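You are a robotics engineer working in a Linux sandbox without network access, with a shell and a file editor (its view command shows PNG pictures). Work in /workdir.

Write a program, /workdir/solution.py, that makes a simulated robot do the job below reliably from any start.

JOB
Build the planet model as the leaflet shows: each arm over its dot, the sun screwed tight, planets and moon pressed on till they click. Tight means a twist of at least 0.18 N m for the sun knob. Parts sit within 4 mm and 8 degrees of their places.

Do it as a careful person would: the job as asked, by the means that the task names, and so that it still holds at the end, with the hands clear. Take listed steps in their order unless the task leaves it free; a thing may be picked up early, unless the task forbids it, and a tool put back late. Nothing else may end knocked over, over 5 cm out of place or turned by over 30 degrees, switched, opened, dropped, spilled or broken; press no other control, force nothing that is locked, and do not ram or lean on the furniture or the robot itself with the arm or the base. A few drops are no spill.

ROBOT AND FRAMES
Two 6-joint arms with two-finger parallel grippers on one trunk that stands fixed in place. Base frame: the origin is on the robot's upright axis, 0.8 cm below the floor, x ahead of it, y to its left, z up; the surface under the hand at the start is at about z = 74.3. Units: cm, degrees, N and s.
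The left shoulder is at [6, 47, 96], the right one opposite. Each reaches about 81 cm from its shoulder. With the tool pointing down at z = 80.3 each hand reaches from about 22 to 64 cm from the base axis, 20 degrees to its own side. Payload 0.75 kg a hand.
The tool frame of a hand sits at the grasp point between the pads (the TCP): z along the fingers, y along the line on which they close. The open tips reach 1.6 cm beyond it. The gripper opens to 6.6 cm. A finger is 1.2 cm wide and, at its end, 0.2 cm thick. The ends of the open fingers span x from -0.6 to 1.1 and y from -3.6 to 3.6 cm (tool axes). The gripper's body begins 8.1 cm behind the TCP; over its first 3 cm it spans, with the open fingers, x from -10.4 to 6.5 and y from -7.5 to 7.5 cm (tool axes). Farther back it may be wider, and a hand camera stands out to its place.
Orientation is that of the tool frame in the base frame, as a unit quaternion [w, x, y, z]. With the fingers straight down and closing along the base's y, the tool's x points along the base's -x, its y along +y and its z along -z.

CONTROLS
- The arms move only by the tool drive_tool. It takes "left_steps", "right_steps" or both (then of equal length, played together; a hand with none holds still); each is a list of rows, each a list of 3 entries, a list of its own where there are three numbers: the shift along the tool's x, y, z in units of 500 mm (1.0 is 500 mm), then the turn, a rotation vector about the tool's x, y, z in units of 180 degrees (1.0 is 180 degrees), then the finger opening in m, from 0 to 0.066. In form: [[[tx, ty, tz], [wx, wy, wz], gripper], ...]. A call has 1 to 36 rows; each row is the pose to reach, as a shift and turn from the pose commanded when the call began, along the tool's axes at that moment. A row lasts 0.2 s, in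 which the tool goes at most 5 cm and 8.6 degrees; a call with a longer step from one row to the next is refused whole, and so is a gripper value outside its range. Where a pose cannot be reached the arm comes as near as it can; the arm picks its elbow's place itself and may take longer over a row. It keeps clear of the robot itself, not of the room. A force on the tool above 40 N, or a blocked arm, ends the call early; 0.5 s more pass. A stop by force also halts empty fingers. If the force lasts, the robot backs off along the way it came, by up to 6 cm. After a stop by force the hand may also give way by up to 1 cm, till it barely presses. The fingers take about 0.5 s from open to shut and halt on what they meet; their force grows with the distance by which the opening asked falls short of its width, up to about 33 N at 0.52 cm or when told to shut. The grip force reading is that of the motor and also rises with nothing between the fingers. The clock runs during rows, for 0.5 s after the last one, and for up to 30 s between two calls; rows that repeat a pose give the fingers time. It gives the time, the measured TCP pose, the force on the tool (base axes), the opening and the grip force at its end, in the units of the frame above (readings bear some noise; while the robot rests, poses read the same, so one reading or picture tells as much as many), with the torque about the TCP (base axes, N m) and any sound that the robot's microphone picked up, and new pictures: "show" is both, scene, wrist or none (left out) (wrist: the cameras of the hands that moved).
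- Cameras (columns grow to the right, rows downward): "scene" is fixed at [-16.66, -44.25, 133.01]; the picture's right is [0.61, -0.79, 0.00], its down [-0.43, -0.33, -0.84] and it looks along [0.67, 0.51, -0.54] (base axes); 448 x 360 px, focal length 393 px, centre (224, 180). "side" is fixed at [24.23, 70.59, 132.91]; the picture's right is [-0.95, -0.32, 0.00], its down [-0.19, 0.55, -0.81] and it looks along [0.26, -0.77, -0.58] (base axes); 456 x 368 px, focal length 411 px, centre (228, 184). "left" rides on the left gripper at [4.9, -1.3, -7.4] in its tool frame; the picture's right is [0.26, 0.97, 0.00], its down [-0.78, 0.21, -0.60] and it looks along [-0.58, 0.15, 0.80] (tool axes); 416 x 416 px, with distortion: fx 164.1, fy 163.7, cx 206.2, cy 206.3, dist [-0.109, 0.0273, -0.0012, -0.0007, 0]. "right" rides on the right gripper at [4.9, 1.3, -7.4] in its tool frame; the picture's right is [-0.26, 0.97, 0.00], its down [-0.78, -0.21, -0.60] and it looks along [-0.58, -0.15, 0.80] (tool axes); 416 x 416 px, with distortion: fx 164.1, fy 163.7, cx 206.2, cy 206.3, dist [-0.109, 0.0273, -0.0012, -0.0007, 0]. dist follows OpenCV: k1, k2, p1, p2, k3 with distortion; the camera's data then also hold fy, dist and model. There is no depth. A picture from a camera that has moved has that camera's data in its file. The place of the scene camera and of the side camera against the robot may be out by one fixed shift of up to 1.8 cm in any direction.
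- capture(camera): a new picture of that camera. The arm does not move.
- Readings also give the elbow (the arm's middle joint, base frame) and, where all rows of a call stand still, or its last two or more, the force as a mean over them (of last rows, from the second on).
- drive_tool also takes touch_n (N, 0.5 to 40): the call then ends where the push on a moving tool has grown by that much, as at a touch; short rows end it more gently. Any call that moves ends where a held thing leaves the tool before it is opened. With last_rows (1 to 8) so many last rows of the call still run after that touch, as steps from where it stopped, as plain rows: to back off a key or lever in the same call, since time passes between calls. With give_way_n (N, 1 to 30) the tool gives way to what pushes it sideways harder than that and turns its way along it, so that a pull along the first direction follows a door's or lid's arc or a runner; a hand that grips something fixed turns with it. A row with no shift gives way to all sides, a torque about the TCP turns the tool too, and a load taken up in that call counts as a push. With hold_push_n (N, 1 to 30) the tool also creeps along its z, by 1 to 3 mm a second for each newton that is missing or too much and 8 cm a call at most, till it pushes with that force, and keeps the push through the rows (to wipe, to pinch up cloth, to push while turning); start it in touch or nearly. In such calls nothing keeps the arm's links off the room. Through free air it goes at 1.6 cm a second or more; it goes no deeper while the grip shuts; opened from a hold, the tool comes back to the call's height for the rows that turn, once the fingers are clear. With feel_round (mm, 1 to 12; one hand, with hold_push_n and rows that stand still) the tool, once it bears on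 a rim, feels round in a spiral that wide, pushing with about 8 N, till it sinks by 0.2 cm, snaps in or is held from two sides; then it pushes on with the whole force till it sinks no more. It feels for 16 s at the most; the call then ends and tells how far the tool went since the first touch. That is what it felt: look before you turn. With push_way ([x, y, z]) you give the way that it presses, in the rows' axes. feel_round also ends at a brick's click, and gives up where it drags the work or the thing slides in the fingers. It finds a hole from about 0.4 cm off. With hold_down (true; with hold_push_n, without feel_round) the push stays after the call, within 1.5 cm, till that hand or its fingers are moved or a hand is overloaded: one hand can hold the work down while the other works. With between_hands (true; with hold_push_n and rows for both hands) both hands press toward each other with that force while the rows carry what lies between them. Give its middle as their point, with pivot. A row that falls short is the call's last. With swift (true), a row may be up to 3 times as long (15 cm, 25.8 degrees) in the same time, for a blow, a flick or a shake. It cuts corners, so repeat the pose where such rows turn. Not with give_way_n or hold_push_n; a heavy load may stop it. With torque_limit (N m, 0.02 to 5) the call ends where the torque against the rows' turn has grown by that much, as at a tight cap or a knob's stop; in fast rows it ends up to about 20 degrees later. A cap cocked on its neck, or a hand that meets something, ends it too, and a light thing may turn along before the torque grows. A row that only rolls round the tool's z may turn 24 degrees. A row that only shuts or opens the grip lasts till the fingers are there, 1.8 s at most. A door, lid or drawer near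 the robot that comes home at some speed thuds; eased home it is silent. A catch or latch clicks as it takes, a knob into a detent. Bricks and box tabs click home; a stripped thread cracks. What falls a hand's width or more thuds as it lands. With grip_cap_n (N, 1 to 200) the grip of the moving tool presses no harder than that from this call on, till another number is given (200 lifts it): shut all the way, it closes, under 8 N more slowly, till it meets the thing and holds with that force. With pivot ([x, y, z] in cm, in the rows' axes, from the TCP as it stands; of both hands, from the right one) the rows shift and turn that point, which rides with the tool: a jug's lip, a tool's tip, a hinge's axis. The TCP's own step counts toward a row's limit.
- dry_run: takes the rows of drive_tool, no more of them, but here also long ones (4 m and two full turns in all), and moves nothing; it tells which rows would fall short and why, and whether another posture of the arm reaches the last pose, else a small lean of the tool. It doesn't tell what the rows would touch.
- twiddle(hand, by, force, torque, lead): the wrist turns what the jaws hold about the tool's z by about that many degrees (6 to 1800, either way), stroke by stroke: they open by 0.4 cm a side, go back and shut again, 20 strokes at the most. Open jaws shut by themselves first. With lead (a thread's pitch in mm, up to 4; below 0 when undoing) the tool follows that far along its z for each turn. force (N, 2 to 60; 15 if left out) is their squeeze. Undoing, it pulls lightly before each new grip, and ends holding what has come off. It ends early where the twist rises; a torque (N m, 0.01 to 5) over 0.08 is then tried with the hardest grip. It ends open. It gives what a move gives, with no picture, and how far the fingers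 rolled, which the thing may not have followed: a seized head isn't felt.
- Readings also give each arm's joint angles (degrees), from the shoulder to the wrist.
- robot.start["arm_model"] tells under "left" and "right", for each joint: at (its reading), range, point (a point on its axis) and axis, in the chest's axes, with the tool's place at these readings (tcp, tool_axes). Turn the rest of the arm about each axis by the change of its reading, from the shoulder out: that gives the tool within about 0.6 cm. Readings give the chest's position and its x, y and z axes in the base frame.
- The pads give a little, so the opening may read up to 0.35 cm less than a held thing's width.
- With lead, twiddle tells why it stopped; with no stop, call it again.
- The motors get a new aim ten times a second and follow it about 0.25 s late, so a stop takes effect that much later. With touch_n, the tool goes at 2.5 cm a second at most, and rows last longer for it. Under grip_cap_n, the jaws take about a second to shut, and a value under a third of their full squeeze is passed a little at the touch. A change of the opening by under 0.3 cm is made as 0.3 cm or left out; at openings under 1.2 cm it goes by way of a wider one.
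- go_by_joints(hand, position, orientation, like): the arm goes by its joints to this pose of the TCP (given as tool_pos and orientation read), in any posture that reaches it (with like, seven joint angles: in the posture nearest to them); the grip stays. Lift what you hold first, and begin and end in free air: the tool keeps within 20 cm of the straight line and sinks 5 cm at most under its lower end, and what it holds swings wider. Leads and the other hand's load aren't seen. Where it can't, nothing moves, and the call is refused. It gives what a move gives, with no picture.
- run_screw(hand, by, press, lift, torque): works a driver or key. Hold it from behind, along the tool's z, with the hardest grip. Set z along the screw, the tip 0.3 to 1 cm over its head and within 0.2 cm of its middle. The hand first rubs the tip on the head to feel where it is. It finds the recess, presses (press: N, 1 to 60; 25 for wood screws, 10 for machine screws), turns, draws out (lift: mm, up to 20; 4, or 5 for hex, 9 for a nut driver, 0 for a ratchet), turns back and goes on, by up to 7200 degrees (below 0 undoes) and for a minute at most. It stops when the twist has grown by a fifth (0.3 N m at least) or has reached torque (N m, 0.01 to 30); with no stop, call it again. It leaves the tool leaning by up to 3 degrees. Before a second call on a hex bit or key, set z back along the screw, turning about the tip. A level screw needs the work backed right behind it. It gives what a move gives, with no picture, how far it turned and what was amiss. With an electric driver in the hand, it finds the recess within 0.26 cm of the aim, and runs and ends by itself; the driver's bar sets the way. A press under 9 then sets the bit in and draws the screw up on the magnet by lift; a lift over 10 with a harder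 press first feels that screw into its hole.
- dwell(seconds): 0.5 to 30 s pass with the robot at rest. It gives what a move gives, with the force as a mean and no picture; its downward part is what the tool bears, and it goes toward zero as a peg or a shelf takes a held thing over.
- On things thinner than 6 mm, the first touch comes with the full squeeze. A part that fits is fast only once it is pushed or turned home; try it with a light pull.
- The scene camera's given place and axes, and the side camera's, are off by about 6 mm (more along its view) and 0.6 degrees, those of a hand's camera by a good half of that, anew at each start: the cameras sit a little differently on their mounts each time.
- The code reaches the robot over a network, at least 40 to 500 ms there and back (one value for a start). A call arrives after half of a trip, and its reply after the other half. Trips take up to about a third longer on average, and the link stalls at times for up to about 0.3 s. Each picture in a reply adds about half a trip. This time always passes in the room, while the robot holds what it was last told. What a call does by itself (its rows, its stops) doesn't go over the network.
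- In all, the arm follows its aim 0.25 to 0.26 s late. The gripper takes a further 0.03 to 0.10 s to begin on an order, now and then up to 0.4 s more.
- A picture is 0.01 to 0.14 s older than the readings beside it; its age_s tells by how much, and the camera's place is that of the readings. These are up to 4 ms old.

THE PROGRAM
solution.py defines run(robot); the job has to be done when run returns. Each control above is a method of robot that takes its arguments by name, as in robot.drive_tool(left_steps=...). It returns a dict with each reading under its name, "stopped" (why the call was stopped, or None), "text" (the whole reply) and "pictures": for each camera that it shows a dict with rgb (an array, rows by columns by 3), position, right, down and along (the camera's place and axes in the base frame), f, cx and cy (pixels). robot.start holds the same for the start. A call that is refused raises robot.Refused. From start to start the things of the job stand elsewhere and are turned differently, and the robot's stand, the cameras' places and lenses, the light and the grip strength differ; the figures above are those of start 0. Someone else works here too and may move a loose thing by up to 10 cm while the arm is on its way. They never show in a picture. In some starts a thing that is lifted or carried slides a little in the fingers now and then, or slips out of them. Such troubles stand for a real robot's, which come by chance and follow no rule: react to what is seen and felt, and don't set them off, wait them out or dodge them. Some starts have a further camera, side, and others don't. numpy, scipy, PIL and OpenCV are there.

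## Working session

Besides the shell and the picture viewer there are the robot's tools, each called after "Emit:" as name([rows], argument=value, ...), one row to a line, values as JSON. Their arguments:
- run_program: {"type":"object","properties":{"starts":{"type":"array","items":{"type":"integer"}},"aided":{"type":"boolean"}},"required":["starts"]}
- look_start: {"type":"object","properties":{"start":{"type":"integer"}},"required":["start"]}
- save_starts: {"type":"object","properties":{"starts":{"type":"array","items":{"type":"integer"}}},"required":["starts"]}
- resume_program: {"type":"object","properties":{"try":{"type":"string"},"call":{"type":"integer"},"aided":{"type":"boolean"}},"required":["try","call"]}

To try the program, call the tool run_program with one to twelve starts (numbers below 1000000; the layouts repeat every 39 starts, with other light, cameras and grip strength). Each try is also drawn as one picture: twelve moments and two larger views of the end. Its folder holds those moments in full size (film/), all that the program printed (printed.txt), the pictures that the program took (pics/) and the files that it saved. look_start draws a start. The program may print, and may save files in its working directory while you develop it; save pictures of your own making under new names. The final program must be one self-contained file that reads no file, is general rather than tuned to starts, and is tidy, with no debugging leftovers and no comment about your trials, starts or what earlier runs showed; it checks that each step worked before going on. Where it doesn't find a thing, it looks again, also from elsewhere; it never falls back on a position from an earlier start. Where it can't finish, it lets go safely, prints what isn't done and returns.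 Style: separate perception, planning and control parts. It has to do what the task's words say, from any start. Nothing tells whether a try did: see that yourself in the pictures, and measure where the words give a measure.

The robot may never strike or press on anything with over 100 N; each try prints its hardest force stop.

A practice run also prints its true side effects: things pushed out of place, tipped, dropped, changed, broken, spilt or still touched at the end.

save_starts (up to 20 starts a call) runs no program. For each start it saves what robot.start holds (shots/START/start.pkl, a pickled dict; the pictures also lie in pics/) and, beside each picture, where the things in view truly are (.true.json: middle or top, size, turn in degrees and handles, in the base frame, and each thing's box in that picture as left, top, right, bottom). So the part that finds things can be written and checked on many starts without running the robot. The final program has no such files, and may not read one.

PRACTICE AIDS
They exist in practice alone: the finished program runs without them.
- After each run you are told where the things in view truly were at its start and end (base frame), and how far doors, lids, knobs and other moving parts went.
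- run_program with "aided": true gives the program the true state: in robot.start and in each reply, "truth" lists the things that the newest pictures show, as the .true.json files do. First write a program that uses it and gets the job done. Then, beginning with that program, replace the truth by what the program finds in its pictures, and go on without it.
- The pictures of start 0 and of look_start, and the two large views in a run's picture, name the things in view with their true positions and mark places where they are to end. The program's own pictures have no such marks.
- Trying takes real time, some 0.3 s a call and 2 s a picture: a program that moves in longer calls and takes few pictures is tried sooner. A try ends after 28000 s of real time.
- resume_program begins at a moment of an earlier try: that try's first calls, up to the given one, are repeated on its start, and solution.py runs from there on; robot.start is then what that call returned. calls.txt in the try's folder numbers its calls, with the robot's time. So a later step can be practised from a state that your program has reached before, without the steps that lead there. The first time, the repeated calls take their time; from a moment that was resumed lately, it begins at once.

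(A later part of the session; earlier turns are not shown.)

```bash
cd /workdir && ls src dev && wc -l src/*.py && cat mk.sh pr.sh && cat src/a_head.py src/b_geom.py src/c_kit.py
```

```text
dev:
addsv.py
base0.py
base1.py
ed.py
lib.py
par.sh
rec.py
show.py
t1.py
t2.py
t3.py
t4.py
t5.py
t6.py
t7.py
t8.py
t9.py
u1.py
u10.py
u11.py
u12.py
u13.py
u14.py
u2.py
u3.py
u4.py
u5.py
u6.py
u7.py
u8.py
u9.py
v0.py
w1.py
w2.py
w3.py
w4.py
w5.py
w6.py
w7.py
w8.py
x_0.py
x_a.py
x_arm.py
x_b.py
x_c.py
x_close.py
x_common.py
x_d.py
x_e.py
x_f.py
x_fine.py
x_n.py
x_survey.py
y1.py
y2.py
y3.py
y4.py
y5.py
y6.py
y7.py

src:
a_head.py
b_geom.py
c_kit.py
d_view.py
e_find.py
f_plan.py
g_hand.py
h_watch.py
i_build.py
   26 src/a_head.py
  146 src/b_geom.py
  167 src/c_kit.py
  339 src/d_view.py
  245 src/e_find.py
  344 src/f_plan.py
  144 src/g_hand.py
  109 src/h_watch.py
  241 src/i_build.py
 1761 total
cd /workdir
if [ "$1" = final ]; then cat src/*.py | grep -v '#D$' > solution.py; else cat src/*.py dev/x_common.py $1 dev/rec.py > solution.py; fi
python3 -m py_compile solution.py
cd /workdir; n=$(ls runs | tail -1 | cut -c1-3); for d in runs/${n}_*$1; do echo "== $d"; grep -v '^\s*$' $d/printed.txt | grep -v '^    \|Traceback\|, in run$'; done
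"""Build the planet model: six arms on the hexagonal post, the collar, the sun and the balls.

The joint readings are only roughly true, so every hand picture is located against the
grid of the cutting mat and the rings of the dial, and these fixes calibrate the arms as
the work goes on. Poses are 4 x 4 matrices in the mat's frame (z = 0 on its top); units
are cm, degrees and N.

The file has five parts: the kit, geometry, perception, planning and control.
"""
from collections import namedtuple
from functools import lru_cache, partial
from itertools import product

import cv2
import numpy as np
from scipy import ndimage
from scipy.spatial.distance import cdist
from scipy.spatial.transform import Rotation


class Setback(Exception):
    """A step did not work; it may be tried again."""


class Blocked(Setback):
    """There is no plan for a part as things stand."""

# ======================================================================================
# Geometry
# ======================================================================================

X, Y, Z = np.eye(3)


def turn(vector):
    """The rotation matrix of a rotation vector in degrees."""
    return cv2.Rodrigues(np.radians(np.asarray(vector, float)))[0]


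def turn_vector(matrix):
    return np.degrees(Rotation.from_matrix(matrix).as_rotvec())


def pose(position=(0, 0, 0), rotation=np.eye(3)):
    result = np.eye(4)
    result[:3, :3], result[:3, 3] = rotation, position
    return result


def inverse(frame):
    return pose(-frame[:3, 3] @ frame[:3, :3], frame[:3, :3].T)


def apply(frame, points):
    return np.asarray(points, float) @ frame[:3, :3].T + frame[:3, 3]


def shifted(frame, shift):
    return pose(frame[:3, 3] + shift, frame[:3, :3])


def spun(frame, angle):
    """The frame turned about its own z."""
    return pose(frame[:3, 3], frame[:3, :3] @ turn(Z * angle))


def nudged(frame, step):
    """The frame after a shift and a turn about its own origin, both in the outer axes."""
    return pose(frame[:3, 3] + step[:3], turn(step[3:6]) @ frame[:3, :3])


def difference(goal, frame):
    """The step that nudges frame onto goal."""
    return np.r_[goal[:3, 3] - frame[:3, 3], turn_vector(goal[:3, :3] @ frame[:3, :3].T)]


def swing(start, end):
    """The least rotation that takes one direction to another."""
    return turn(unit(np.cross(start, end)) * np.degrees(np.arctan2(length(np.cross(start, end)), start @ end)))


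def length(vectors):
    return np.linalg.norm(vectors, axis=-1)


def unit(vectors):
    return vectors / np.maximum(length(vectors), 1e-9)[..., None]


def wrap(value, period=360.0):
    return (value + period / 2) % period - period / 2


def bearing(vector):
    return np.degrees(np.arctan2(vector[1], vector[0]))


def tilt(frame):
    return np.degrees(np.arccos(np.clip(frame[2, 2], -1, 1)))


def spoke(angles):
    """Level unit vectors at these bearings."""
    angles = np.radians(angles)
    return np.stack([np.cos(angles), np.sin(angles), np.zeros_like(angles)], -1)


def robust_weights(errors, scale):
    return 1 / (1 + (errors / scale) ** 2) ** 2


class Linkage:
    """The nominal kinematics of one arm; joints are signed like those of the right arm."""

    def __init__(self, model, chest):
        moving = [0, 1, 3, 4, 5, 6]
        points, at = np.array(model["point"]), model["at"]
        mirror = np.sign(model["axis"][0][2])
        self.signs = np.array([mirror, 1, 1, mirror, 1, mirror])
        self.limits = np.sort(np.array(model["range"])[moving] * self.signs[:, None])
        self.shoulder = points[1] + chest
        self.upper = length(points[3] - points[1])
        self.fore = length(points[5] - points[3])
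        self.tool = length(model["tcp"] - points[5])
        self.crook = np.degrees(np.arccos(unit(points[3] - points[1])[2])) - at[1]

    def chain(self, joints):
        """Shoulder, elbow and wrist, the six joint axes, and the tool's pose."""
        waist = turn(Z * joints[0])
        forearm = waist @ turn(Y * (joints[1] + joints[2]))
        elbow = self.shoulder + waist @ turn(Y * (joints[1] + self.crook))[:, 2] * self.upper
        wrist = elbow + forearm[:, 2] * self.fore
        rolled = forearm @ turn(Z * joints[3])
        tool = rolled @ turn(Y * joints[4]) @ turn(Z * joints[5])
        pivots = np.array([self.shoulder, self.shoulder, elbow, wrist, wrist, wrist])
        axes = np.array([Z, waist[:, 1], waist[:, 1], forearm[:, 2], rolled[:, 1], tool[:, 2]])
        return pivots, axes, pose(wrist + tool[:, 2] * self.tool, tool)

    def forward(self, joints):
        return self.chain(joints)[2]

    def solve(self, tool):
        """The joints with the elbow up and the wrist bent down; None if out of reach."""
        wrist = tool[:3, 3] - tool[:3, 2] * self.tool - self.shoulder
        cosine = (wrist @ wrist - self.upper ** 2 - self.fore ** 2) / (2 * self.upper * self.fore)
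        if abs(cosine) > 1:
            return None
        bend = np.arccos(cosine)
        lift = (np.arctan2(length(wrist[:2]), wrist[2])
                - np.arctan2(self.fore * np.sin(bend), self.upper + self.fore * cosine))
        rest = (turn(Z * bearing(wrist)) @ turn(Y * np.degrees(lift + bend))).T @ tool[:3, :3]
        return np.array([bearing(wrist), np.degrees(lift) - self.crook,
                         np.degrees(bend) + self.crook, bearing(rest[:, 2]),
                         np.degrees(np.arccos(np.clip(rest[2, 2], -1, 1))),
                         bearing(rest[2] * [-1, 1, 0])])

    def torques(self, joints, force):
        """The joint torques (N m) with which the tool exerts a force."""
        pivots, axes, tool = self.chain(joints)
        return (np.cross(tool[:3, 3] - pivots, force) * axes).sum(1) / 100

    def weight(self, joints):
        """Roughly the torques (N m) that the arm's own weight puts on the joints."""
        pivots, axes, tool = self.chain(joints)
        loads = ((0.3 * pivots[1] + 0.7 * pivots[2], 2), (0.4 * pivots[2] + 0.6 * pivots[3], 3),
                 (apply(tool, [-1.5, 0, -11]), 6))
        total = np.zeros(6)
        for centre, carried_by in loads:
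            lever = centre - pivots
            total[:carried_by] += (lever[:, 0] * axes[:, 1] - lever[:, 1] * axes[:, 0])[:carried_by]
        return 0.077 * total



# ======================================================================================
# The kit
# ======================================================================================

GRID_PITCH, MAT_THICKNESS, MAT_COLOUR = 2.0, 0.8, np.array([74, 128, 92])
DIAL_RADIUS, DIAL_TOP, DOT_RADIUS = 12.8, 1.62, 0.75
RING_RADII = np.array([11.4, 9.825, 8.25, 6.675, 5.1, 3.725])
POST_FOOT, POST_SHOULDER, POST_TOP = 2.62, 10.4, 12.7
HUB_FLAT, HUB_HOLE, HUB_HEIGHT, HUB_COLOUR = 1.3, 0.52, 1.3, (140, 100, 28)
BRASS_SHADES = [(60, 42, 12), (95, 66, 18), (200, 145, 40), (250, 195, 70), (255, 230, 150), (255, 250, 225)]
ROD_RADIUS, BRANCH_DROP, CUP_RADIUS, CUP_TOP, PIN_LENGTH = 0.15, 2.2, 0.45, 11.94, 0.7
SOCKET_RADIUS, COLLAR_HEIGHT, RING_RADIUS, SCREW_PITCH = 0.5, 1.2, 2.2, 0.1
LEAFLET_WIDTH, LEAFLET_RISE = 42.0, np.array([15.0, 0, 26.0])

# From the bottom up: the bearing of the arm's dot, and how far out its pins stand.
ARMS = {"saturn": (180, [11.6]), "jupiter": (0, [10.0]), "mars": (120, [8.4]),
        "earth": (300, [6.8, 9.8]), "venus": (60, [5.2]), "mercury": (240, [3.8])}
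# In the leaflet's order: the radius, the height of the middle and the colour.
BALLS = {"sun": (2.1, 2.2, (242, 188, 40)),
         "venus": (0.95, 1.33, (240, 217, 88)), "mercury": (0.8, 1.1, (160, 154, 142)),
         "mars": (0.9, 1.22, (192, 68, 43)), "moon": (0.7, 0.93, (245, 240, 227)),
         "earth": (1.0, 1.4, (63, 125, 187)),
         "saturn": (1.3, 1.6, (239, 226, 164)), "jupiter": (1.6, 1.9, (238, 181, 105))}


def line(start, end, radius=0.0, pitch=0.3):
    """Samples of a sharp edge, or of both flanks of a rod: point, direction, signed radius."""
    start, end = np.array(start, float), np.array(end, float)
    count = int(length(end - start) / pitch) + 1
    return [np.r_[start + (end - start) * (k + 0.5) / count, unit(end - start), flank]
            for k in range(count) for flank in {radius, -radius}]


def circle(centre, radius, count=24):
    return [np.r_[centre + radius * spoke(angle), spoke(angle + 90), 0]
            for angle in np.arange(count) * 360 / count]


def hexagon(height, flat):
    corners = Z * height + spoke(np.arange(30, 391, 60.0)) * flat / np.cos(np.pi / 6)
    return [sample for a, b in zip(corners, corners[1:]) for sample in line(a, b)]


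def beads(start, end, radius):
    """Spheres (centre, radius) that fill a rod."""
    count = int(length(np.subtract(end, start)) / max(radius, 0.5)) + 2
    return [np.r_[point, radius] for point in np.linspace(start, end, count)]


def wreath(centre, radius, thickness, count=12):
    return [np.r_[centre + radius * spoke(angle), thickness] for angle in np.arange(count) * 360 / count]


class Thing:
    """A rigid thing: its edges and the spheres that fill it, in its own frame, and its pose.

    radius is half the width at which it is gripped, and foot the height of its origin
    when it stands; a round thing is a sphere of that radius. A part is fitted when it
    is on the model, and fast once it has been pushed or screwed home.
    """

    def __init__(self, name, kind, edges, body, radius=0.0, foot=0.0, colour=None):
        self.name, self.kind, self.radius, self.foot, self.colour = name, kind, radius, foot, colour
        self.edges, self.body = np.reshape(edges, (-1, 7)), np.array(body)
        self.round = kind in ("ball", "knob")
        self.span = 2 * (RING_RADIUS if str(self) == "saturn ball" else radius)
        self.depth = 0.9
        self.pose, self.last_place, self.fitted, self.fast = None, None, False, False

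    def __str__(self):
        return f"{self.name} {self.kind}"

    def lose(self):
        if self.pose is not None:
            self.pose, self.last_place, self.fitted = None, self.pose[:3, 3], False

    def spheres(self, frame=None):
        return np.c_[apply(self.pose if frame is None else frame, self.body[:, :3]), self.body[:, 3]]

    def rest_height(self, frame):
        """How high its origin is when it rests on level ground, turned like frame."""
        return max(self.foot * frame[2, 2], self.radius if self.round else self.foot)

    def outline(self, eye):
        """Points and directions of the edges as they are seen from a point of its frame."""
        points, directions = self.edges[:, :3], self.edges[:, 3:6]
        points = points + self.edges[:, 6:] * unit(np.cross(directions, points - eye))
        if not self.round:
            return points, directions
        sights = unit(eye - points)
        seen = (length(np.cross(points, sights)) > self.radius) | ((points * sights).sum(1) > 0)
        sine, axis = self.radius / length(eye), unit(eye)
        side = unit(np.cross(axis, X))
        outward = spoke(np.arange(0, 360, 10.0))[:, :2] @ [side, np.cross(axis, side)]
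        rim = self.radius * (axis * sine + outward * np.sqrt(max(1 - sine ** 2, 0)))
        return np.r_[rim, points[seen]], np.r_[np.cross(axis, outward), directions[seen]]


def hub_height(name):
    """The height of the middle of an arm's hub in the finished model."""
    return POST_FOOT + (list(ARMS).index(name) + 0.5) * HUB_HEIGHT


def make_hub(stub=()):
    edges = [*hexagon(HUB_HEIGHT / 2, HUB_FLAT), *hexagon(HUB_HEIGHT / 2, HUB_HOLE), *stub]
    return Thing("bare", "hub", edges, wreath(0, 0.8, 0.65, 6), HUB_FLAT, HUB_HEIGHT / 2, HUB_COLOUR)


def make_arm(name):
    reaches, cup = ARMS[name][1], CUP_TOP - hub_height(name)
    rods = [([1.6, 0, 0], [reaches[0], 0, 0]), ([reaches[0], 0, 0], [reaches[0], 0, cup - 0.6])]
    for reach in reaches[1:]:
        rods += [([reaches[0], 0, cup - BRANCH_DROP], [reach, 0, cup - BRANCH_DROP]),
                 ([reach, 0, cup - BRANCH_DROP], [reach, 0, cup - 0.6])]
    edges, body = list(make_hub().edges), list(make_hub().body)
    for start, end in rods:
        edges += line(start, end, ROD_RADIUS)
        body += beads(start, end, 0.25)
    for reach in reaches:
        edges += circle(np.array([reach, 0, cup]), CUP_RADIUS, 12)
        body += [[reach, 0, cup, PIN_LENGTH]]
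    return Thing(name, "arm", edges, body, HUB_FLAT, HUB_HEIGHT / 2, HUB_COLOUR)


def make_ball(name):
    radius, foot, colour = BALLS[name]
    edges, body = [], [[0, 0, 0, radius], [0, 0, SOCKET_RADIUS - foot, SOCKET_RADIUS]]
    if name == "saturn":
        edges, body = circle(0 * Z, RING_RADIUS, 48), body + wreath(0, 1.9, 0.3, 20)
    return Thing(name, "knob" if name == "sun" else "ball", edges, body, radius, foot, colour)


def make_pin():
    """The top of an arm, with its origin where a ball comes to sit."""
    edges = circle(0 * Z, CUP_RADIUS, 20) + line(-2.2 * Z, -0.7 * Z, ROD_RADIUS, 0.5)
    return Thing("upright", "pin", edges, [[0, 0, 0, PIN_LENGTH]], CUP_RADIUS, 0, HUB_COLOUR)


def make_collar():
    edges = circle(0.6 * Z, 1.2) + circle(-0.6 * Z, 1.2) + circle(0.6 * Z, 0.6) + line(-0.6 * Z, 0.6 * Z, 1.2)
    return Thing("spacer", "collar", edges, wreath(0, 0.6, 0.6, 6), 1.2, 0.6, (48, 45, 42))


def make_dial():
    body = beads(POST_FOOT * Z, (POST_TOP - 0.6) * Z, 0.6) + wreath(DIAL_TOP * Z, 1.0, 1.0, 6)
    for radius in np.arange(DIAL_RADIUS - 1.3, 2, -1.8):
        body += wreath(0.3 * Z, radius, 1.6, int(3.5 * radius))
    return Thing("star", "dial", [], body)


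def make_leaflet():
    left, right = Y * LEAFLET_WIDTH / 2, -Y * LEAFLET_WIDTH / 2
    edges = line(left, right, pitch=1.0)
    for corner in (left, right):
        edges += line(corner, corner + LEAFLET_RISE, pitch=1.0)
    body, behind = [], np.cross(Y, unit(LEAFLET_RISE))
    for share in np.linspace(0.04, 0.96, 13):
        row = share * LEAFLET_RISE + 1.3 * behind
        body += [np.r_[point, 1.8] for point in np.linspace(row + left - Y, row + right + Y, 18)]
    return Thing("standing", "leaflet", edges, body)


def make_parts():
    """The loose parts in the order in which the leaflet has them fitted."""
    return [make_arm(name) for name in ARMS] + [make_collar()] + [make_ball(name) for name in BALLS]
```

```bash
cd /workdir && cat src/d_view.py
```

```text
# ======================================================================================
# Perception: where the hand is
# ======================================================================================

# Cross-sections of a finger: z, least and greatest x, inner and outer y beyond the opening.
FINGER = np.array([[-8.1, -2.4, 2.4, 0.7, 3.0],
                   [-6.0, -2.6, 2.8, 0.7, 3.0],
                   [-5.2, -2.55, 2.8, 0.66, 3.0],
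                   [-4.0, -2.11, 1.98, 0.54, 2.66],
                   [1.6, -0.1, 0.84, -0.01, 0.24]])


def finger_section(z):
    return [np.interp(z, FINGER[:, 0], column) for column in FINGER.T[1:]]


def finger_corners(z, width, side):
    """The four corners of a finger's cross-section, in the tool's frame."""
    near, far, inner, outer = finger_section(z)
    return np.array([[x, side * (y + width / 2), z] for x in (near, far) for y in (inner, outer)])


def tone(rgb):
    """Colours as brightness, redness and blueness, scaled so that distances are telling."""
    mixture = np.array([[0.33, 1.4, 0], [0.34, -1.4, -1.1], [0.33, 0, 1.1]])
    return (np.log(np.asarray(rgb) + 20.0) @ mixture).astype(np.float32)


class View:
    """A picture, its lens and the pose of its camera."""

    def __init__(self, picture):
        self.rgb = np.asarray(picture["rgb"], np.float32)
        self.focal = np.array([picture["f"], picture.get("fy", picture["f"])])
        self.centre = np.array([picture["cx"], picture["cy"]]) - 0.35
        self.distortion = np.array(picture.get("dist", np.zeros(5)), float)
        axes = np.array([picture["right"], picture["down"], picture["along"]]).T
        self.pose = pose(picture["position"], Rotation.from_matrix(axes).as_matrix())
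        self.clear, self.located = np.ones(self.rgb.shape[:2], np.uint8), False
        mat = self.rgb[mat_mask(self.rgb)]
        self.tones = tone(self.rgb * (MAT_COLOUR / np.median(mat, 0) if len(mat) > 500 else 1))

    @property
    def position(self):
        return self.pose[:3, 3]

    def project(self, points):
        local = apply(inverse(self.pose), points)
        x, y = np.moveaxis(np.clip(local[..., :2] / np.maximum(local[..., 2:], 1e-3), -4, 4), -1, 0)
        k1, k2, p1, p2, k3 = self.distortion
        r = x * x + y * y
        gain = 1 + r * (k1 + r * (k2 + r * k3))
        bent = np.stack([x * gain + 2 * p1 * x * y + p2 * (r + 2 * x * x),
                         y * gain + 2 * p2 * x * y + p1 * (r + 2 * y * y)], -1)
        return bent * self.focal + self.centre

    def rays(self, pixels):
        """The sight lines of pixels (n x 2), in the camera's axes."""
        if not len(pixels):
            return np.zeros((0, 3))
        flat = cv2.undistortPointsIter(((pixels - self.centre) / self.focal)[:, None], np.eye(3),
                                       self.distortion, None, None, (cv2.TERM_CRITERIA_COUNT, 20, 0))
        return np.c_[flat[:, 0], np.ones(len(flat))]

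    def on_level(self, rays, height):
        """Where sight lines meet a level plane."""
        ways = rays @ self.pose[:3, :3].T
        return self.position + ways * (height - self.position[2]) / np.minimum(ways[..., 2:], -1e-3)

    def sample(self, pixels, image=None):
        image = self.rgb if image is None else image
        pixels = np.asarray(pixels, np.float32)
        count = pixels.size // 2
        table = np.resize(pixels, (count // 1024 + 1, 1024, 2))
        values = cv2.remap(image, table, None, cv2.INTER_LINEAR)
        return values.reshape(-1, *image.shape[2:])[:count].reshape(pixels.shape[:-1] + image.shape[2:])

    def shows(self, pixels):
        """Whether pixels lie in the picture and are not covered by the gripper."""
        return self.sample(pixels, self.clear) > 0

    def mask(self, corners):
        cv2.fillConvexPoly(self.clear, cv2.convexHull(np.round(self.project(corners)).astype(np.int32)), 0)

    def mask_gripper(self, tool, width):
        levels, self.clear = np.arange(-8.1, 1.7, 0.485), np.ones_like(self.clear)
        for side, (low, high) in product((-1, 1), zip(levels, levels[1:])):
            self.mask(apply(tool, np.r_[finger_corners(low, width, side), finger_corners(high, width, side)]))
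        self.clear[int(self.project(apply(tool, [-2.6, 0, -6.5]))[1]):] = 0
        self.clear = cv2.erode(self.clear, np.ones((3, 3)), borderValue=0)


def fit_mount(view, width):
    """The camera's pose on the gripper, from the long edges of the two fingers.

    view shows the mean of several pictures, and its pose is the nominal one in the
    tool's frame.
    """
    edges = []
    for side in (-1, 1):
        for corner, top, way in ((0, -4.7, -1), (3, -2.3, 1)):
            edges += [[finger_corners(z + 0.05 * k * side * way, width, side)[corner] for k in (0, 1)]
                      for z in np.linspace(top, 1.2, 14)]
    edges = np.array(edges)
    grey = np.log(view.rgb.mean(-1) + 60)

    def contrast(shifts, blur):
        pixels = view.project(edges - shifts[:, None, None])
        across = unit(pixels[:, :, 1] - pixels[:, :, 0])[..., ::-1] * [blur, -blur]
        image = cv2.GaussianBlur(grey, (0, 0), blur)
        steps = view.sample(pixels[:, :, 0] - across, image) - view.sample(pixels[:, :, 0] + across, image)
        return np.tanh(steps / 0.3).mean(1)

    shift = np.zeros(3)
    for step, count, blur in ((0.15, 9, 3.0), (0.05, 4, 1.5), (0.015, 4, 1.0)):
        shifts = shift + step * np.array(list(product(range(-count, count + 1), repeat=3)))
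        shift = shifts[contrast(shifts, blur).argmax()]
    return shifted(view.pose, shift)


def mat_mask(rgb):
    red, green, blue = np.moveaxis(cv2.GaussianBlur(rgb, (0, 0), 0.8) + 4, -1, 0)
    return (green > 1.2 * red) & (green > 1.1 * blue) & (blue > 0.42 * green) & (green > 25)


def dial_mask(rgb):
    red, green, blue = np.moveaxis(cv2.medianBlur(rgb, 5) + 4, -1, 0)
    return (blue > 1.25 * red) & (blue > 1.3 * green) & (blue > 35)


def printed_lines(view, ground, margin, strength):
    """Points of thin bright lines on a ground: sight lines through each point, through a
    pixel along its line and through a pixel across it (3 x n x 3)."""
    ground = cv2.morphologyEx(ground.astype(np.uint8), cv2.MORPH_CLOSE, np.ones((5, 5)))
    ground = cv2.erode(ground, np.ones((margin, margin))) > 0
    grey = np.log(view.rgb.sum(-1) + 20)
    dx, dy, xx, xy, yy = (ndimage.gaussian_filter(grey, 1.1, order=order)
                          for order in ((0, 1), (1, 0), (0, 2), (1, 1), (2, 0)))
    spread = np.hypot((xx - yy) / 2, xy)
    across, along = (xx + yy) / 2 - spread, (xx + yy) / 2 + spread
    weight = np.maximum(-across, 0) * ground
    angle = 0.5 * np.arctan2(cv2.GaussianBlur(-2 * xy * weight, (0, 0), 2),
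                             cv2.GaussianBlur((yy - xx) * weight, (0, 0), 2))
    nx, ny = np.cos(angle), np.sin(angle)
    bend = xx * nx * nx + 2 * xy * nx * ny + yy * ny * ny
    offset = -(dx * nx + dy * ny) / np.minimum(bend, -1e-6)
    found = (ground & (bend < -strength) & (np.abs(along) < -0.5 * across)
             & (np.abs(offset) * np.maximum(np.abs(nx), np.abs(ny)) < 0.55))
    found &= bend <= np.sort(bend[found])[:4000].max(initial=-np.inf)
    normals = np.stack([nx[found], ny[found]], -1)
    pixels = np.argwhere(found)[:, ::-1] + normals * offset[found][:, None]
    rays = np.array([view.rays(pixels + step) for step in (0, normals[:, ::-1] * [1, -1], normals)])
    return rays[:, unit(rays[0]) @ view.pose[2, :3] < -0.3]


def convergence(ways, direction):
    """How sharply sight lines gather on straight lines that run in a direction."""
    side = unit(np.cross(Z, direction))
    angles = np.degrees(np.arctan2(ways @ side, ways @ np.cross(side, direction)))
    counts = np.bincount(((angles + 180) * 4).astype(int)).astype(float)
    return np.square(ndimage.gaussian_filter1d(counts, 1.5, order=1)).sum()


def acquire_grid(view, lines):
    """Correct a rough camera pose by the grid, up to a shift by whole cells."""
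    rotation = view.pose[:3, :3]
    runs = np.abs((np.cross(lines[0], lines[1]) @ rotation.T)[:, :2]).argmin(1)
    for swings in (np.arange(-14, 14.1), np.arange(-2, 2.1, 0.25)):
        scores = []
        for axis in (0, 1):
            ways = lines[0, runs == axis] @ rotation.T
            scores.append([[convergence(ways, turn(Z * yaw + np.eye(3)[1 - axis] * tip)[:, axis])
                            for tip in swings] for yaw in swings])
        yaw = np.max(scores, 2).sum(0).argmax()
        about_y, about_x = np.argmax(scores, 2)[:, yaw]
        rotation = turn(-swings[[about_x, about_y, yaw]]) @ rotation
    heights = np.maximum(view.position[2] + np.linspace(-4, 4, 240), 0.7 * view.position[2])
    waves = []
    for axis in (0, 1):
        crossing = lines[0, runs != axis] @ rotation.T
        reach = np.outer(heights, crossing[:, axis] / -crossing[:, 2])
        waves.append(np.exp(2j * np.pi * reach / GRID_PITCH).sum(1))
    best = np.abs(waves).sum(0).argmax()
    phase = -np.angle(waves)[:, best] * GRID_PITCH / (2 * np.pi)
    place = view.position[:2] + wrap(phase - view.position[:2], GRID_PITCH)
    view.pose = pose(np.r_[place, heights[best]], rotation)


def vote_dial_centre(view, rings):
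    """The common centre of the dial's rings, or None."""
    points, along, _ = view.on_level(rings, DIAL_TOP)
    inward = np.cross(unit(along - points), Z)
    votes = (points + inward * np.r_[RING_RADII, -RING_RADII][:, None, None]).reshape(-1, 3)
    bins = [middle + np.arange(-50, 50, 0.2) for middle in view.position[:2]]
    count = cv2.GaussianBlur(np.histogram2d(votes[:, 0], votes[:, 1], bins)[0], (0, 0), 1.5)
    row, column = np.unravel_index(count.argmax(), count.shape)
    return np.array([bins[0][row], bins[1][column]]) + 0.1 if count.max() > 5 else None


def line_errors(view, lines, centre=None):
    """How many pixels line points miss the grid by, or the rings about centre; also the
    slopes of that against the camera's pose (6) and the centre (2)."""
    points, along, across = view.on_level(lines, 0.0 if centre is None else DIAL_TOP)
    if centre is None:
        normals = np.eye(3)[np.abs(along - points)[:, :2].argmin(1)]
        misses = wrap((points * normals).sum(1), GRID_PITCH)
    else:
        radial = points - np.r_[centre, DIAL_TOP]
        normals, radii = unit(radial), length(radial)
        misses = radii - RING_RADII[np.abs(radii[:, None] - RING_RADII).argmin(1)]
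    pixel = np.maximum(np.abs(((across - points) * normals).sum(1)), 0.06)
    sights = points - view.position
    slopes = normals - np.outer((normals * sights).sum(1) / sights[:, 2], Z)
    slopes = np.c_[slopes, np.radians(np.cross(sights, slopes)), -normals[:, :2] * (centre is not None)]
    usable = (np.abs((unit(along - points) * normals).sum(1)) < 0.25) & (pixel < 0.35)
    return (misses / pixel)[usable], (slopes / pixel[:, None])[usable]


def refine_on_lines(view, spread, grid, rings, centre):
    """Fit the camera's pose, known to the covariance spread, and the dial's centre.

    Gives the centre, the picture's information on the pose, and how many more points lie
    on the grid, and on the rings, than just beside them.
    """
    guess, prior = view.pose, np.eye(8)
    prior[:6, :6] = np.linalg.inv(spread)
    for scale in (6, 5, 4, 4, 3, 2, 1.5, 1, 1, 0.8):
        sets = line_errors(view, grid), line_errors(view, rings, centre)
        information, pull = np.zeros((8, 8)), prior @ np.r_[difference(view.pose, guess), 0, 0]
        for (errors, slopes), trust in zip(sets, (0.15, 0.6)):
            weighted = slopes.T * robust_weights(errors, scale) * trust
            information += weighted @ slopes
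            pull += weighted @ errors
        step = -np.linalg.solve(information + prior, pull)
        view.pose, centre = nudged(view.pose, step), centre + step[6:]
    shared = information[:6, 6:] @ np.linalg.solve(information[6:, 6:] + np.eye(2), information[6:, :6])
    hits = [np.histogram(np.abs(errors), [0, 0.8, 1.6, 5])[0] @ [1, 0, -1] for errors, _ in sets]
    return centre, information[:6, :6] - shared, hits


Fix = namedtuple("Fix", "information centre")


def locate(view, spread, centre):
    """Set view.pose from the printed lines; centre is where the dial was last seen.

    Gives a Fix, whose centre is None if the dial is not in view, or None on failure.
    """
    grid = printed_lines(view, mat_mask(view.rgb), 7, 0.006)
    rings = printed_lines(view, dial_mask(view.rgb), 3, 0.03)
    guess, unsure = view.pose, np.trace(spread[:2, :2]) > 0.3 ** 2
    for afresh in (True,) if unsure or centre is None else (False, True):
        view.pose, start = guess, centre
        if afresh and grid.shape[1] > 400:
            acquire_grid(view, grid)
        voted = vote_dial_centre(view, rings)
        if voted is not None and unsure and centre is not None:
            cells = np.round((centre - voted) / GRID_PITCH) * GRID_PITCH
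            view.pose, start = shifted(view.pose, np.r_[cells, 0]), voted + cells
        elif voted is not None and (centre is None or length(voted - centre) > 0.4):
            start = voted
        elif centre is None or np.trace(spread[:2, :2]) > 0.8 ** 2:
            break
        found, information, (on_grid, on_rings) = refine_on_lines(view, 4 * spread, grid, rings, start)
        dial_seen = on_rings > max(250, 0.3 * rings.shape[1])
        if on_grid > max(200 if afresh else 70, 0.15 * grid.shape[1]) or (dial_seen and grid.shape[1] < 600):
            return Fix(information, found if dial_seen else None)
    view.pose = guess
    return None


class Calibration:
    """A Kalman filter for how joint readings map to the gripper's true pose on the mat.

    The state: the robot's place (6), the joints' offsets (6), their sag under weight (6),
    their scale errors (6) and the seat of the gripper on the wrist (6).
    """

    PRIOR = np.r_[[3, 3, 2, 0.3, 0.3, 8], [1, 1.5, 1.5, 3, 3, 4], [0, 0.15, 0.3, 0.4, 0.4, 0],
                  [0.008] * 6, [0.6] * 3, [0.4] * 3]
    DRIFT = np.r_[[0.05] * 3, [0] * 3, [0.04] * 3, [0.12] * 3, [0] * 18]
    NOISE = np.r_[[0.015] * 3, [0.04] * 3]

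    def __init__(self, linkage, stand):
        self.linkage, self.stand = linkage, stand
        self.state, self.covariance = np.zeros(30), np.diag(self.PRIOR ** 2)
        self.last_joints = None

    def base(self):
        """The pose of the robot's base frame."""
        return nudged(self.stand, self.state[:6])

    def joint_errors(self, joints, state, weight=None):
        weight = self.linkage.weight(joints) if weight is None else weight
        return state[6:12] + state[12:18] * weight + state[18:24] * joints

    def tool(self, joints, state=None, weight=None):
        state = self.state if state is None else state
        wrist = self.linkage.forward(joints + self.joint_errors(joints, state, weight))
        return nudged(self.stand, state[:6]) @ wrist @ nudged(pose(), state[24:])

    def joints(self, tool):
        """The readings at which the gripper truly has this pose, or None."""
        true = self.linkage.solve(inverse(self.base()) @ tool @ inverse(nudged(pose(), self.state[24:])))
        if true is None:
            return None
        weight = self.linkage.weight(true - self.state[6:12])
        return (true - self.state[6:12] - self.state[12:18] * weight) / (1 + self.state[18:24])

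    def slopes(self, joints, mount, state):
        weight = self.linkage.weight(joints)
        camera = self.tool(joints, state, weight) @ mount
        return camera, np.array([difference(self.tool(joints, state + 1e-4 * step, weight) @ mount, camera)
                                 for step in np.eye(30)]).T / 1e-4

    def predict(self, joints, mount):
        """The camera's likely pose and the covariance of that."""
        if self.last_joints is not None:
            travel = min(np.abs(joints - self.last_joints).sum() / 60, 1.0)
            self.covariance = self.covariance + np.diag(self.DRIFT ** 2) * (0.15 + travel)
        self.last_joints = joints
        camera, slopes = self.slopes(joints, mount, self.state)
        return camera, slopes @ self.covariance @ slopes.T

    def correct(self, joints, mount, seen, information):
        noise = np.linalg.inv(information + 1e-3 * np.eye(6)) + np.diag(self.NOISE ** 2)
        state = self.state
        for _ in range(3):
            camera, slopes = self.slopes(joints, mount, state)
            gain = self.covariance @ slopes.T @ np.linalg.inv(slopes @ self.covariance @ slopes.T + noise)
            state = self.state + gain @ (difference(seen, camera) + slopes @ (state - self.state))
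        self.state, self.covariance = state, self.covariance - gain @ slopes @ self.covariance

    def reseat(self, old_mount, new_mount):
        """Keep the camera's pose as it is while its place on the gripper is revised."""
        seat = nudged(pose(), self.state[24:]) @ old_mount @ inverse(new_mount)
        self.state[24:] = difference(seat, pose())
```

```bash
cd /workdir && cat src/e_find.py
```

```text
# ======================================================================================
# Perception: where the things are
# ======================================================================================

def spread_of(shift, height, tilt, yaw):
    """The covariance of a pose from its standard deviations."""
    return np.diag(np.square([shift, shift, height, tilt, tilt, yaw]))


def edge_profiles(thing, frame, view, offsets):
    """For the thing's visible edge points: where they lie, their normals in the picture,
    and how steeply the colour changes across the edge at these offsets (pixels)."""
    points, directions = thing.outline(apply(inverse(frame), view.position))
    points = apply(frame, points)
    pixels = view.project(points)
    along = unit(view.project(points + 0.05 * directions @ frame[:3, :3].T) - pixels)
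    normals = along[:, ::-1] * [1, -1]
    seen = view.shows(pixels - 2 * normals) & view.shows(pixels + 2 * normals)
    spots = pixels[seen, None] + offsets[:, None] * normals[seen, None]
    across, lengthwise = (length(view.sample(spots + 0.8 * way[seen, None], view.tones)
                                 - view.sample(spots - 0.8 * way[seen, None], view.tones))
                          for way in (normals, along))
    return points[seen], normals[seen], np.maximum(across - lengthwise, 0)


def fit_edges(thing, frame, views, spread, windows=(3, 3, 2, 2, 1.5, 1.2, 1.2, 1.2)):
    """The pose near frame, known to the covariance spread, that lays the thing's edges on
    those in the pictures; windows are the widths (pixels) of the successive searches."""
    guess, prior = frame, np.linalg.inv(spread)
    for window in windows:
        information, pull = prior.copy(), prior @ difference(guess, frame)
        offsets = np.arange(-2.5 * window, 2.5 * window + 0.01, 0.5)
        for view in views:
            points, normals, steepness = edge_profiles(thing, frame, view, offsets)
            votes = np.square(steepness) * np.exp(-0.5 * (offsets / window) ** 2) + 1e-6
            misses = 1.3 * (votes @ offsets) / votes.sum(1)
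            slopes = np.stack([((view.project(points + 0.01 * way) - view.project(points)) * normals).sum(1)
                               for way in np.eye(3)], 1) / 0.01
            slopes = np.c_[slopes, np.radians(np.cross(points - frame[:3, 3], slopes))]
            weights = np.tanh(votes.max(1) / 0.03) * robust_weights(misses, 1.5 * window)
            # Blur and shading make a sphere look larger or smaller, so its size is not used.
            weighted = (slopes - thing.round * weights @ slopes / (weights.sum() + 1)).T * weights
            information += weighted @ slopes
            pull += weighted @ misses
        frame = nudged(frame, np.linalg.solve(information, pull))
    return frame


def edge_support(thing, frame, views):
    """For each visible edge point, from 0 to 1, how clearly an edge shows just there."""
    offsets = np.array([-0.5, 0.5, -4, 4])
    steepness = np.concatenate([edge_profiles(thing, frame, view, offsets)[2] for view in views])
    return np.tanh(np.maximum(steepness[:, :2].max(1) - steepness[:, 2:].min(1), 0) ** 2 / 0.02)


def best_views(views, point, count=7):
    """The nearest of the views that show a point from well above."""
    showing = [view for view in views
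               if view.shows(view.project(point[None]))[0] and unit(view.position - point)[2] > 0.35]
    return sorted(showing, key=lambda view: length(view.position - point))[:count]


def resemblance(tones, colour):
    """From 0 to 1, how much tones are like a colour; strong colours vary more with the light."""
    tolerance = [0.7, 0.36, 0.36] + np.abs(tone(colour)) * [0, 0.25, 0.25]
    return np.exp(-np.square((tones - tone(colour)) / tolerance).sum(-1))


class Mosaic:
    """What most of the views agree on in level planes over a patch of the table."""

    STEP = 0.2

    def __init__(self, views, low, high):
        self.views, self.layers = views, {}
        self.points = np.stack(np.meshgrid(*(np.arange(a, b, self.STEP) for a, b in zip(low, high)), [0],
                                           indexing="ij"), -1)[:, :, 0]

    def layer(self, height):
        height = round(height / 0.4) * 0.4
        if height not in self.layers:
            stack = []
            for view in self.views:
                pixels = view.project(self.points + Z * height)
                seen = view.shows(pixels) & (unit(view.position - self.points)[..., 2] > 0.5)
                stack.append(np.where(seen[..., None], view.sample(pixels, view.tones), np.float32(9)))
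            stack = np.sort(stack, 0)
            middle = np.maximum((stack < 9).sum(0, keepdims=True) - 1, 0) // 2
            self.layers[height] = cv2.GaussianBlur(np.take_along_axis(stack, middle, 0)[0], (0, 0), 0.7)
        return self.layers[height]

    def discs(self, colour, radius, height, count):
        """The likeliest middles of discs of a colour that stand out from their surroundings."""
        layer = self.layer(height)
        alike, score = resemblance(layer, colour), []
        for way in spoke(np.arange(0, 360, 30.0))[:, :2] / self.STEP:
            inner, outer = (tuple(np.round(way * reach).astype(int)) for reach in (0.7 * radius, radius + 0.5))
            contrast = length(np.roll(layer, inner, (0, 1)) - np.roll(layer, outer, (0, 1)))
            score.append(np.roll(alike, inner, (0, 1)) * np.tanh(contrast / 0.25))
        score = np.mean(np.sqrt(score), 0) ** 2
        peaks = (score == ndimage.maximum_filter(score, 9)) & (score > 0.15)
        return list(self.points[peaks][np.argsort(-score[peaks])[:count]] + Z * height)


def likeness(part, frame, views):
    """From 0 to 1, how well the part's colour shows where it would be."""
    face = part.radius * 0.72 * spoke(np.arange(0, 360, 30.0))
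    face = apply(frame, face * 0.7 if part.round else face + Z * part.foot)
    tones = np.array([view.sample(view.project(face), view.tones) for view in views])
    shades = [part.colour] + BRASS_SHADES * (part.colour == HUB_COLOUR)
    return max(resemblance(np.median(tones, (0, 1)), shade) for shade in shades)


def merit(part, frame, views):
    """From 0 to 1, how well the pictures bear out the part at this pose."""
    if not views:
        return 0.0
    support = edge_support(part, frame, views)
    return support.sum() / (len(support) + 2 * len(views)) * likeness(part, frame, views) ** 0.5


def track(part, frame, views, spread):
    """The part's pose near frame, or None if the pictures do not show it there."""
    best, most = None, 0.45
    for shift in np.r_[[[0, 0, 0]], 0.6 * spoke(np.arange(0, 360, 60.0))]:
        fitted = fit_edges(part, shifted(frame, shift), views, spread, (5, 4, 3, 3, 2, 2, 1.5, 1.2, 1.2, 1.2))
        worth = merit(part, fitted, views)
        if worth > most:
            best, most = fitted, worth + 0.03
        if most > 0.75:
            break
    return best


def find_pin(hub, offset, views):
    """The pose of the pin at this offset from a hub, whose play lets it swing and droop; or None."""
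    pin = make_pin()
    guesses = [hub @ pose(rotation=turn([0, droop, np.degrees(aside / offset[0])])) @ pose(offset)
               for droop, aside in product(np.arange(-0.5, 3.6, 0.5), np.arange(-0.6, 0.61, 0.1))]
    guess = max(guesses, key=lambda frame: merit(pin, frame, views))
    frame = fit_edges(pin, guess, views, spread_of(0.1, 0.05, 0.01, 0.01), (1.5, 1.2, 1.2, 1.2))
    D('  pin', difference(frame, hub @ pose(offset)), 'merit %.2f' % merit(pin, frame, views), [view.index for view in views]) #D
    return frame if merit(pin, frame, views) > 0.45 else None


def look_alikes(part, mosaic, count):
    """Fitted poses of what may be this ball, collar or hub."""
    rise, yaws = (0 if part.round else part.foot), (0, 20, 40) if part.kind == "hub" else (0,)
    spread = spread_of(0.5, 0.5, 15 if len(part.edges) else 0.01, 15 if part.kind == "hub" else 0.01)
    radius = max(part.radius, length(part.body[:, :2]).max() + 0.3)
    for height in (part.foot + rise, min(part.foot, part.radius) + rise - MAT_THICKNESS):
        for point in mosaic.discs(part.colour, radius, height, count):
            views = best_views(mosaic.views, point)
            if len(views) > 1:
                yield max((fit_edges(part, pose(point - Z * rise, turn(Z * yaw)), views, spread) for yaw in yaws),
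                          key=lambda fitted: merit(part, fitted, views))


def arms_on(hub, arms, views):
    """For each arm, its best pose with its hub at this one, and the evidence for that."""
    def evidence(arm, frame):
        return (edge_support(arm, frame, views) - 0.4).sum() / (50 * len(views))

    views, spread = best_views(views, hub[:3, 3]), spread_of(0.1, 0.1, 5, 3)
    stub = make_hub(line([1.6, 0, 0], [3.8, 0, 0], ROD_RADIUS))
    start = max((fit_edges(stub, spun(hub, yaw), views, spread, (2, 2, 1.2)) for yaw in range(0, 360, 60)),
                key=lambda frame: evidence(stub, frame))
    level = pose(start[:3, 3], turn(Z * bearing(start[:3, 0])))
    for arm in arms:
        rolled = max((start @ pose(rotation=turn(X * roll)) for roll in range(-36, 37, 4)), key=partial(evidence, arm))
        frame = max((fit_edges(arm, guess, views, spread) for guess in (level, rolled)), key=partial(evidence, arm))
        yield arm, frame, evidence(arm, frame)


def find_parts(parts, mosaic, taken=()):
    """The poses of those parts that the mosaic shows, away from the spheres taken."""
    def free(frame):
        return not len(taken) or (length(taken[:, :3] - frame[:3, 3]) - taken[:, 3]).min() > 0.2

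    offers, arms = [], [part for part in parts if part.kind == "arm"]
    for part in [part for part in parts if part.kind != "arm"] + [make_hub()] * bool(arms):
        tried = []
        for frame in look_alikes(part, mosaic, 9 if part.kind == "hub" else 5):
            worth = merit(part, frame, best_views(mosaic.views, frame[:3, 3]))
            if worth < 0.4 or not free(frame):
                continue
            if part.kind != "hub":
                offers.append((part, frame, worth * (1 + part.body[:, 3].sum())))
            elif all(length(frame[:3, 3] - point) > 1 for point in tried):
                offers += [(arm, fitted, 10 + evidence)
                           for arm, fitted, evidence in arms_on(frame, arms, mosaic.views) if evidence > 0.25]
                tried.append(frame[:3, 3])
    found = {}
    for part, frame, _ in sorted(offers, key=lambda offer: -offer[2]):
        if part not in found and free(frame):
            found[part], taken = frame, np.r_[np.reshape(taken, (-1, 4)), part.spheres(frame)]
    return found


def find_leaflet(leaflet, mosaic):
    """The leaflet's pose, from the front edge of the paper that shows behind the mat."""
    layer = mosaic.layer(0.0)
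    paper = (length(layer[..., 1:]) < 0.3) & (layer[..., 0] > tone(MAT_COLOUR)[0] + 0.3) & (layer[..., 0] < 8)
    labels, count = ndimage.label(ndimage.binary_opening(paper, iterations=2))
    if not count:
        return None
    points = mosaic.points[labels == np.bincount(labels[labels > 0]).argmax()]
    yaw = max(np.arange(-30, 30.0), key=lambda a: np.percentile((points - points.mean(0)) @ spoke(a), 0.5))
    near, far = np.percentile(points @ turn(Z * yaw), [0.5, 99.5], axis=0)
    guess = pose(turn(Z * yaw) @ [near[0] - 0.4, (near[1] + far[1]) / 2, -MAT_THICKNESS], turn(Z * yaw))
    return fit_edges(leaflet, guess, mosaic.views, spread_of(2, 0.01, 0.01, 5), (9, 9, 6, 6, 4, 3, 2, 2))


def find_dial_yaw(centre, views, last=None):
    """The dial's turn, at which its dots lie on the right rings; last if too few of them show."""
    yaws, scores = np.arange(0, 360, 0.25), []
    rim = np.multiply.outer([DOT_RADIUS - 0.15, DOT_RADIUS + 0.15], spoke(np.arange(0, 360, 30.0)))
    for view, ((angle, _), radius) in product(views, zip(ARMS.values(), RING_RADII)):
        pixels = view.project(np.r_[centre, DIAL_TOP] + radius * spoke(yaws + angle) + rim[:, :, None])
        inner, outer = view.sample(pixels, view.tones)[..., 0]
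        contrast = np.tanh(np.maximum(inner - outer, 0) / 0.8) * view.shows(pixels).all(0)
        scores.append(np.sort(contrast, 0)[:7].mean(0) / len(views))
    score = ndimage.gaussian_filter1d(np.sum(scores, 0), 3, mode="wrap")
    if last is not None:
        score = score - np.where(np.abs(wrap(yaws - last)) < 5, 0.8, 1.2)
    return yaws[score.argmax()] if score.max() >= 0 else last


def find_mat(mosaic):
    """The mat's least and greatest corner."""
    green = length(mosaic.layer(0.0)[..., 1:] - tone(MAT_COLOUR)[1:]) < 0.35
    rows, columns = (np.flatnonzero(green.sum(axis) * mosaic.STEP > 8)[[0, -1]] for axis in (1, 0))
    return mosaic.points[rows, columns] - [Z * MAT_THICKNESS, Z * 0]


def find_clutter(mosaic, mat, known):
    """Spheres over the pegs and rests on the mat, apart from the spheres known."""
    layer = mosaic.layer(0.4) - tone(MAT_COLOUR)
    inside = ((mosaic.points > mat[0] + 1) & (mosaic.points < mat[1] - 1))[..., :2].all(-1)
    points = mosaic.points[(layer[..., 1] > 0.4) & (layer[..., 0] > 0.1) & (layer[..., 0] < 3) & inside]
    low = known[known[:, 2] < 3]
    apart = (length(points[:, None, :2] - low[:, :2]) - low[:, 3]).min(1) > 0.2
    return np.c_[points[apart] + 0.25 * Z, np.full(apart.sum(), 0.25)]
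```

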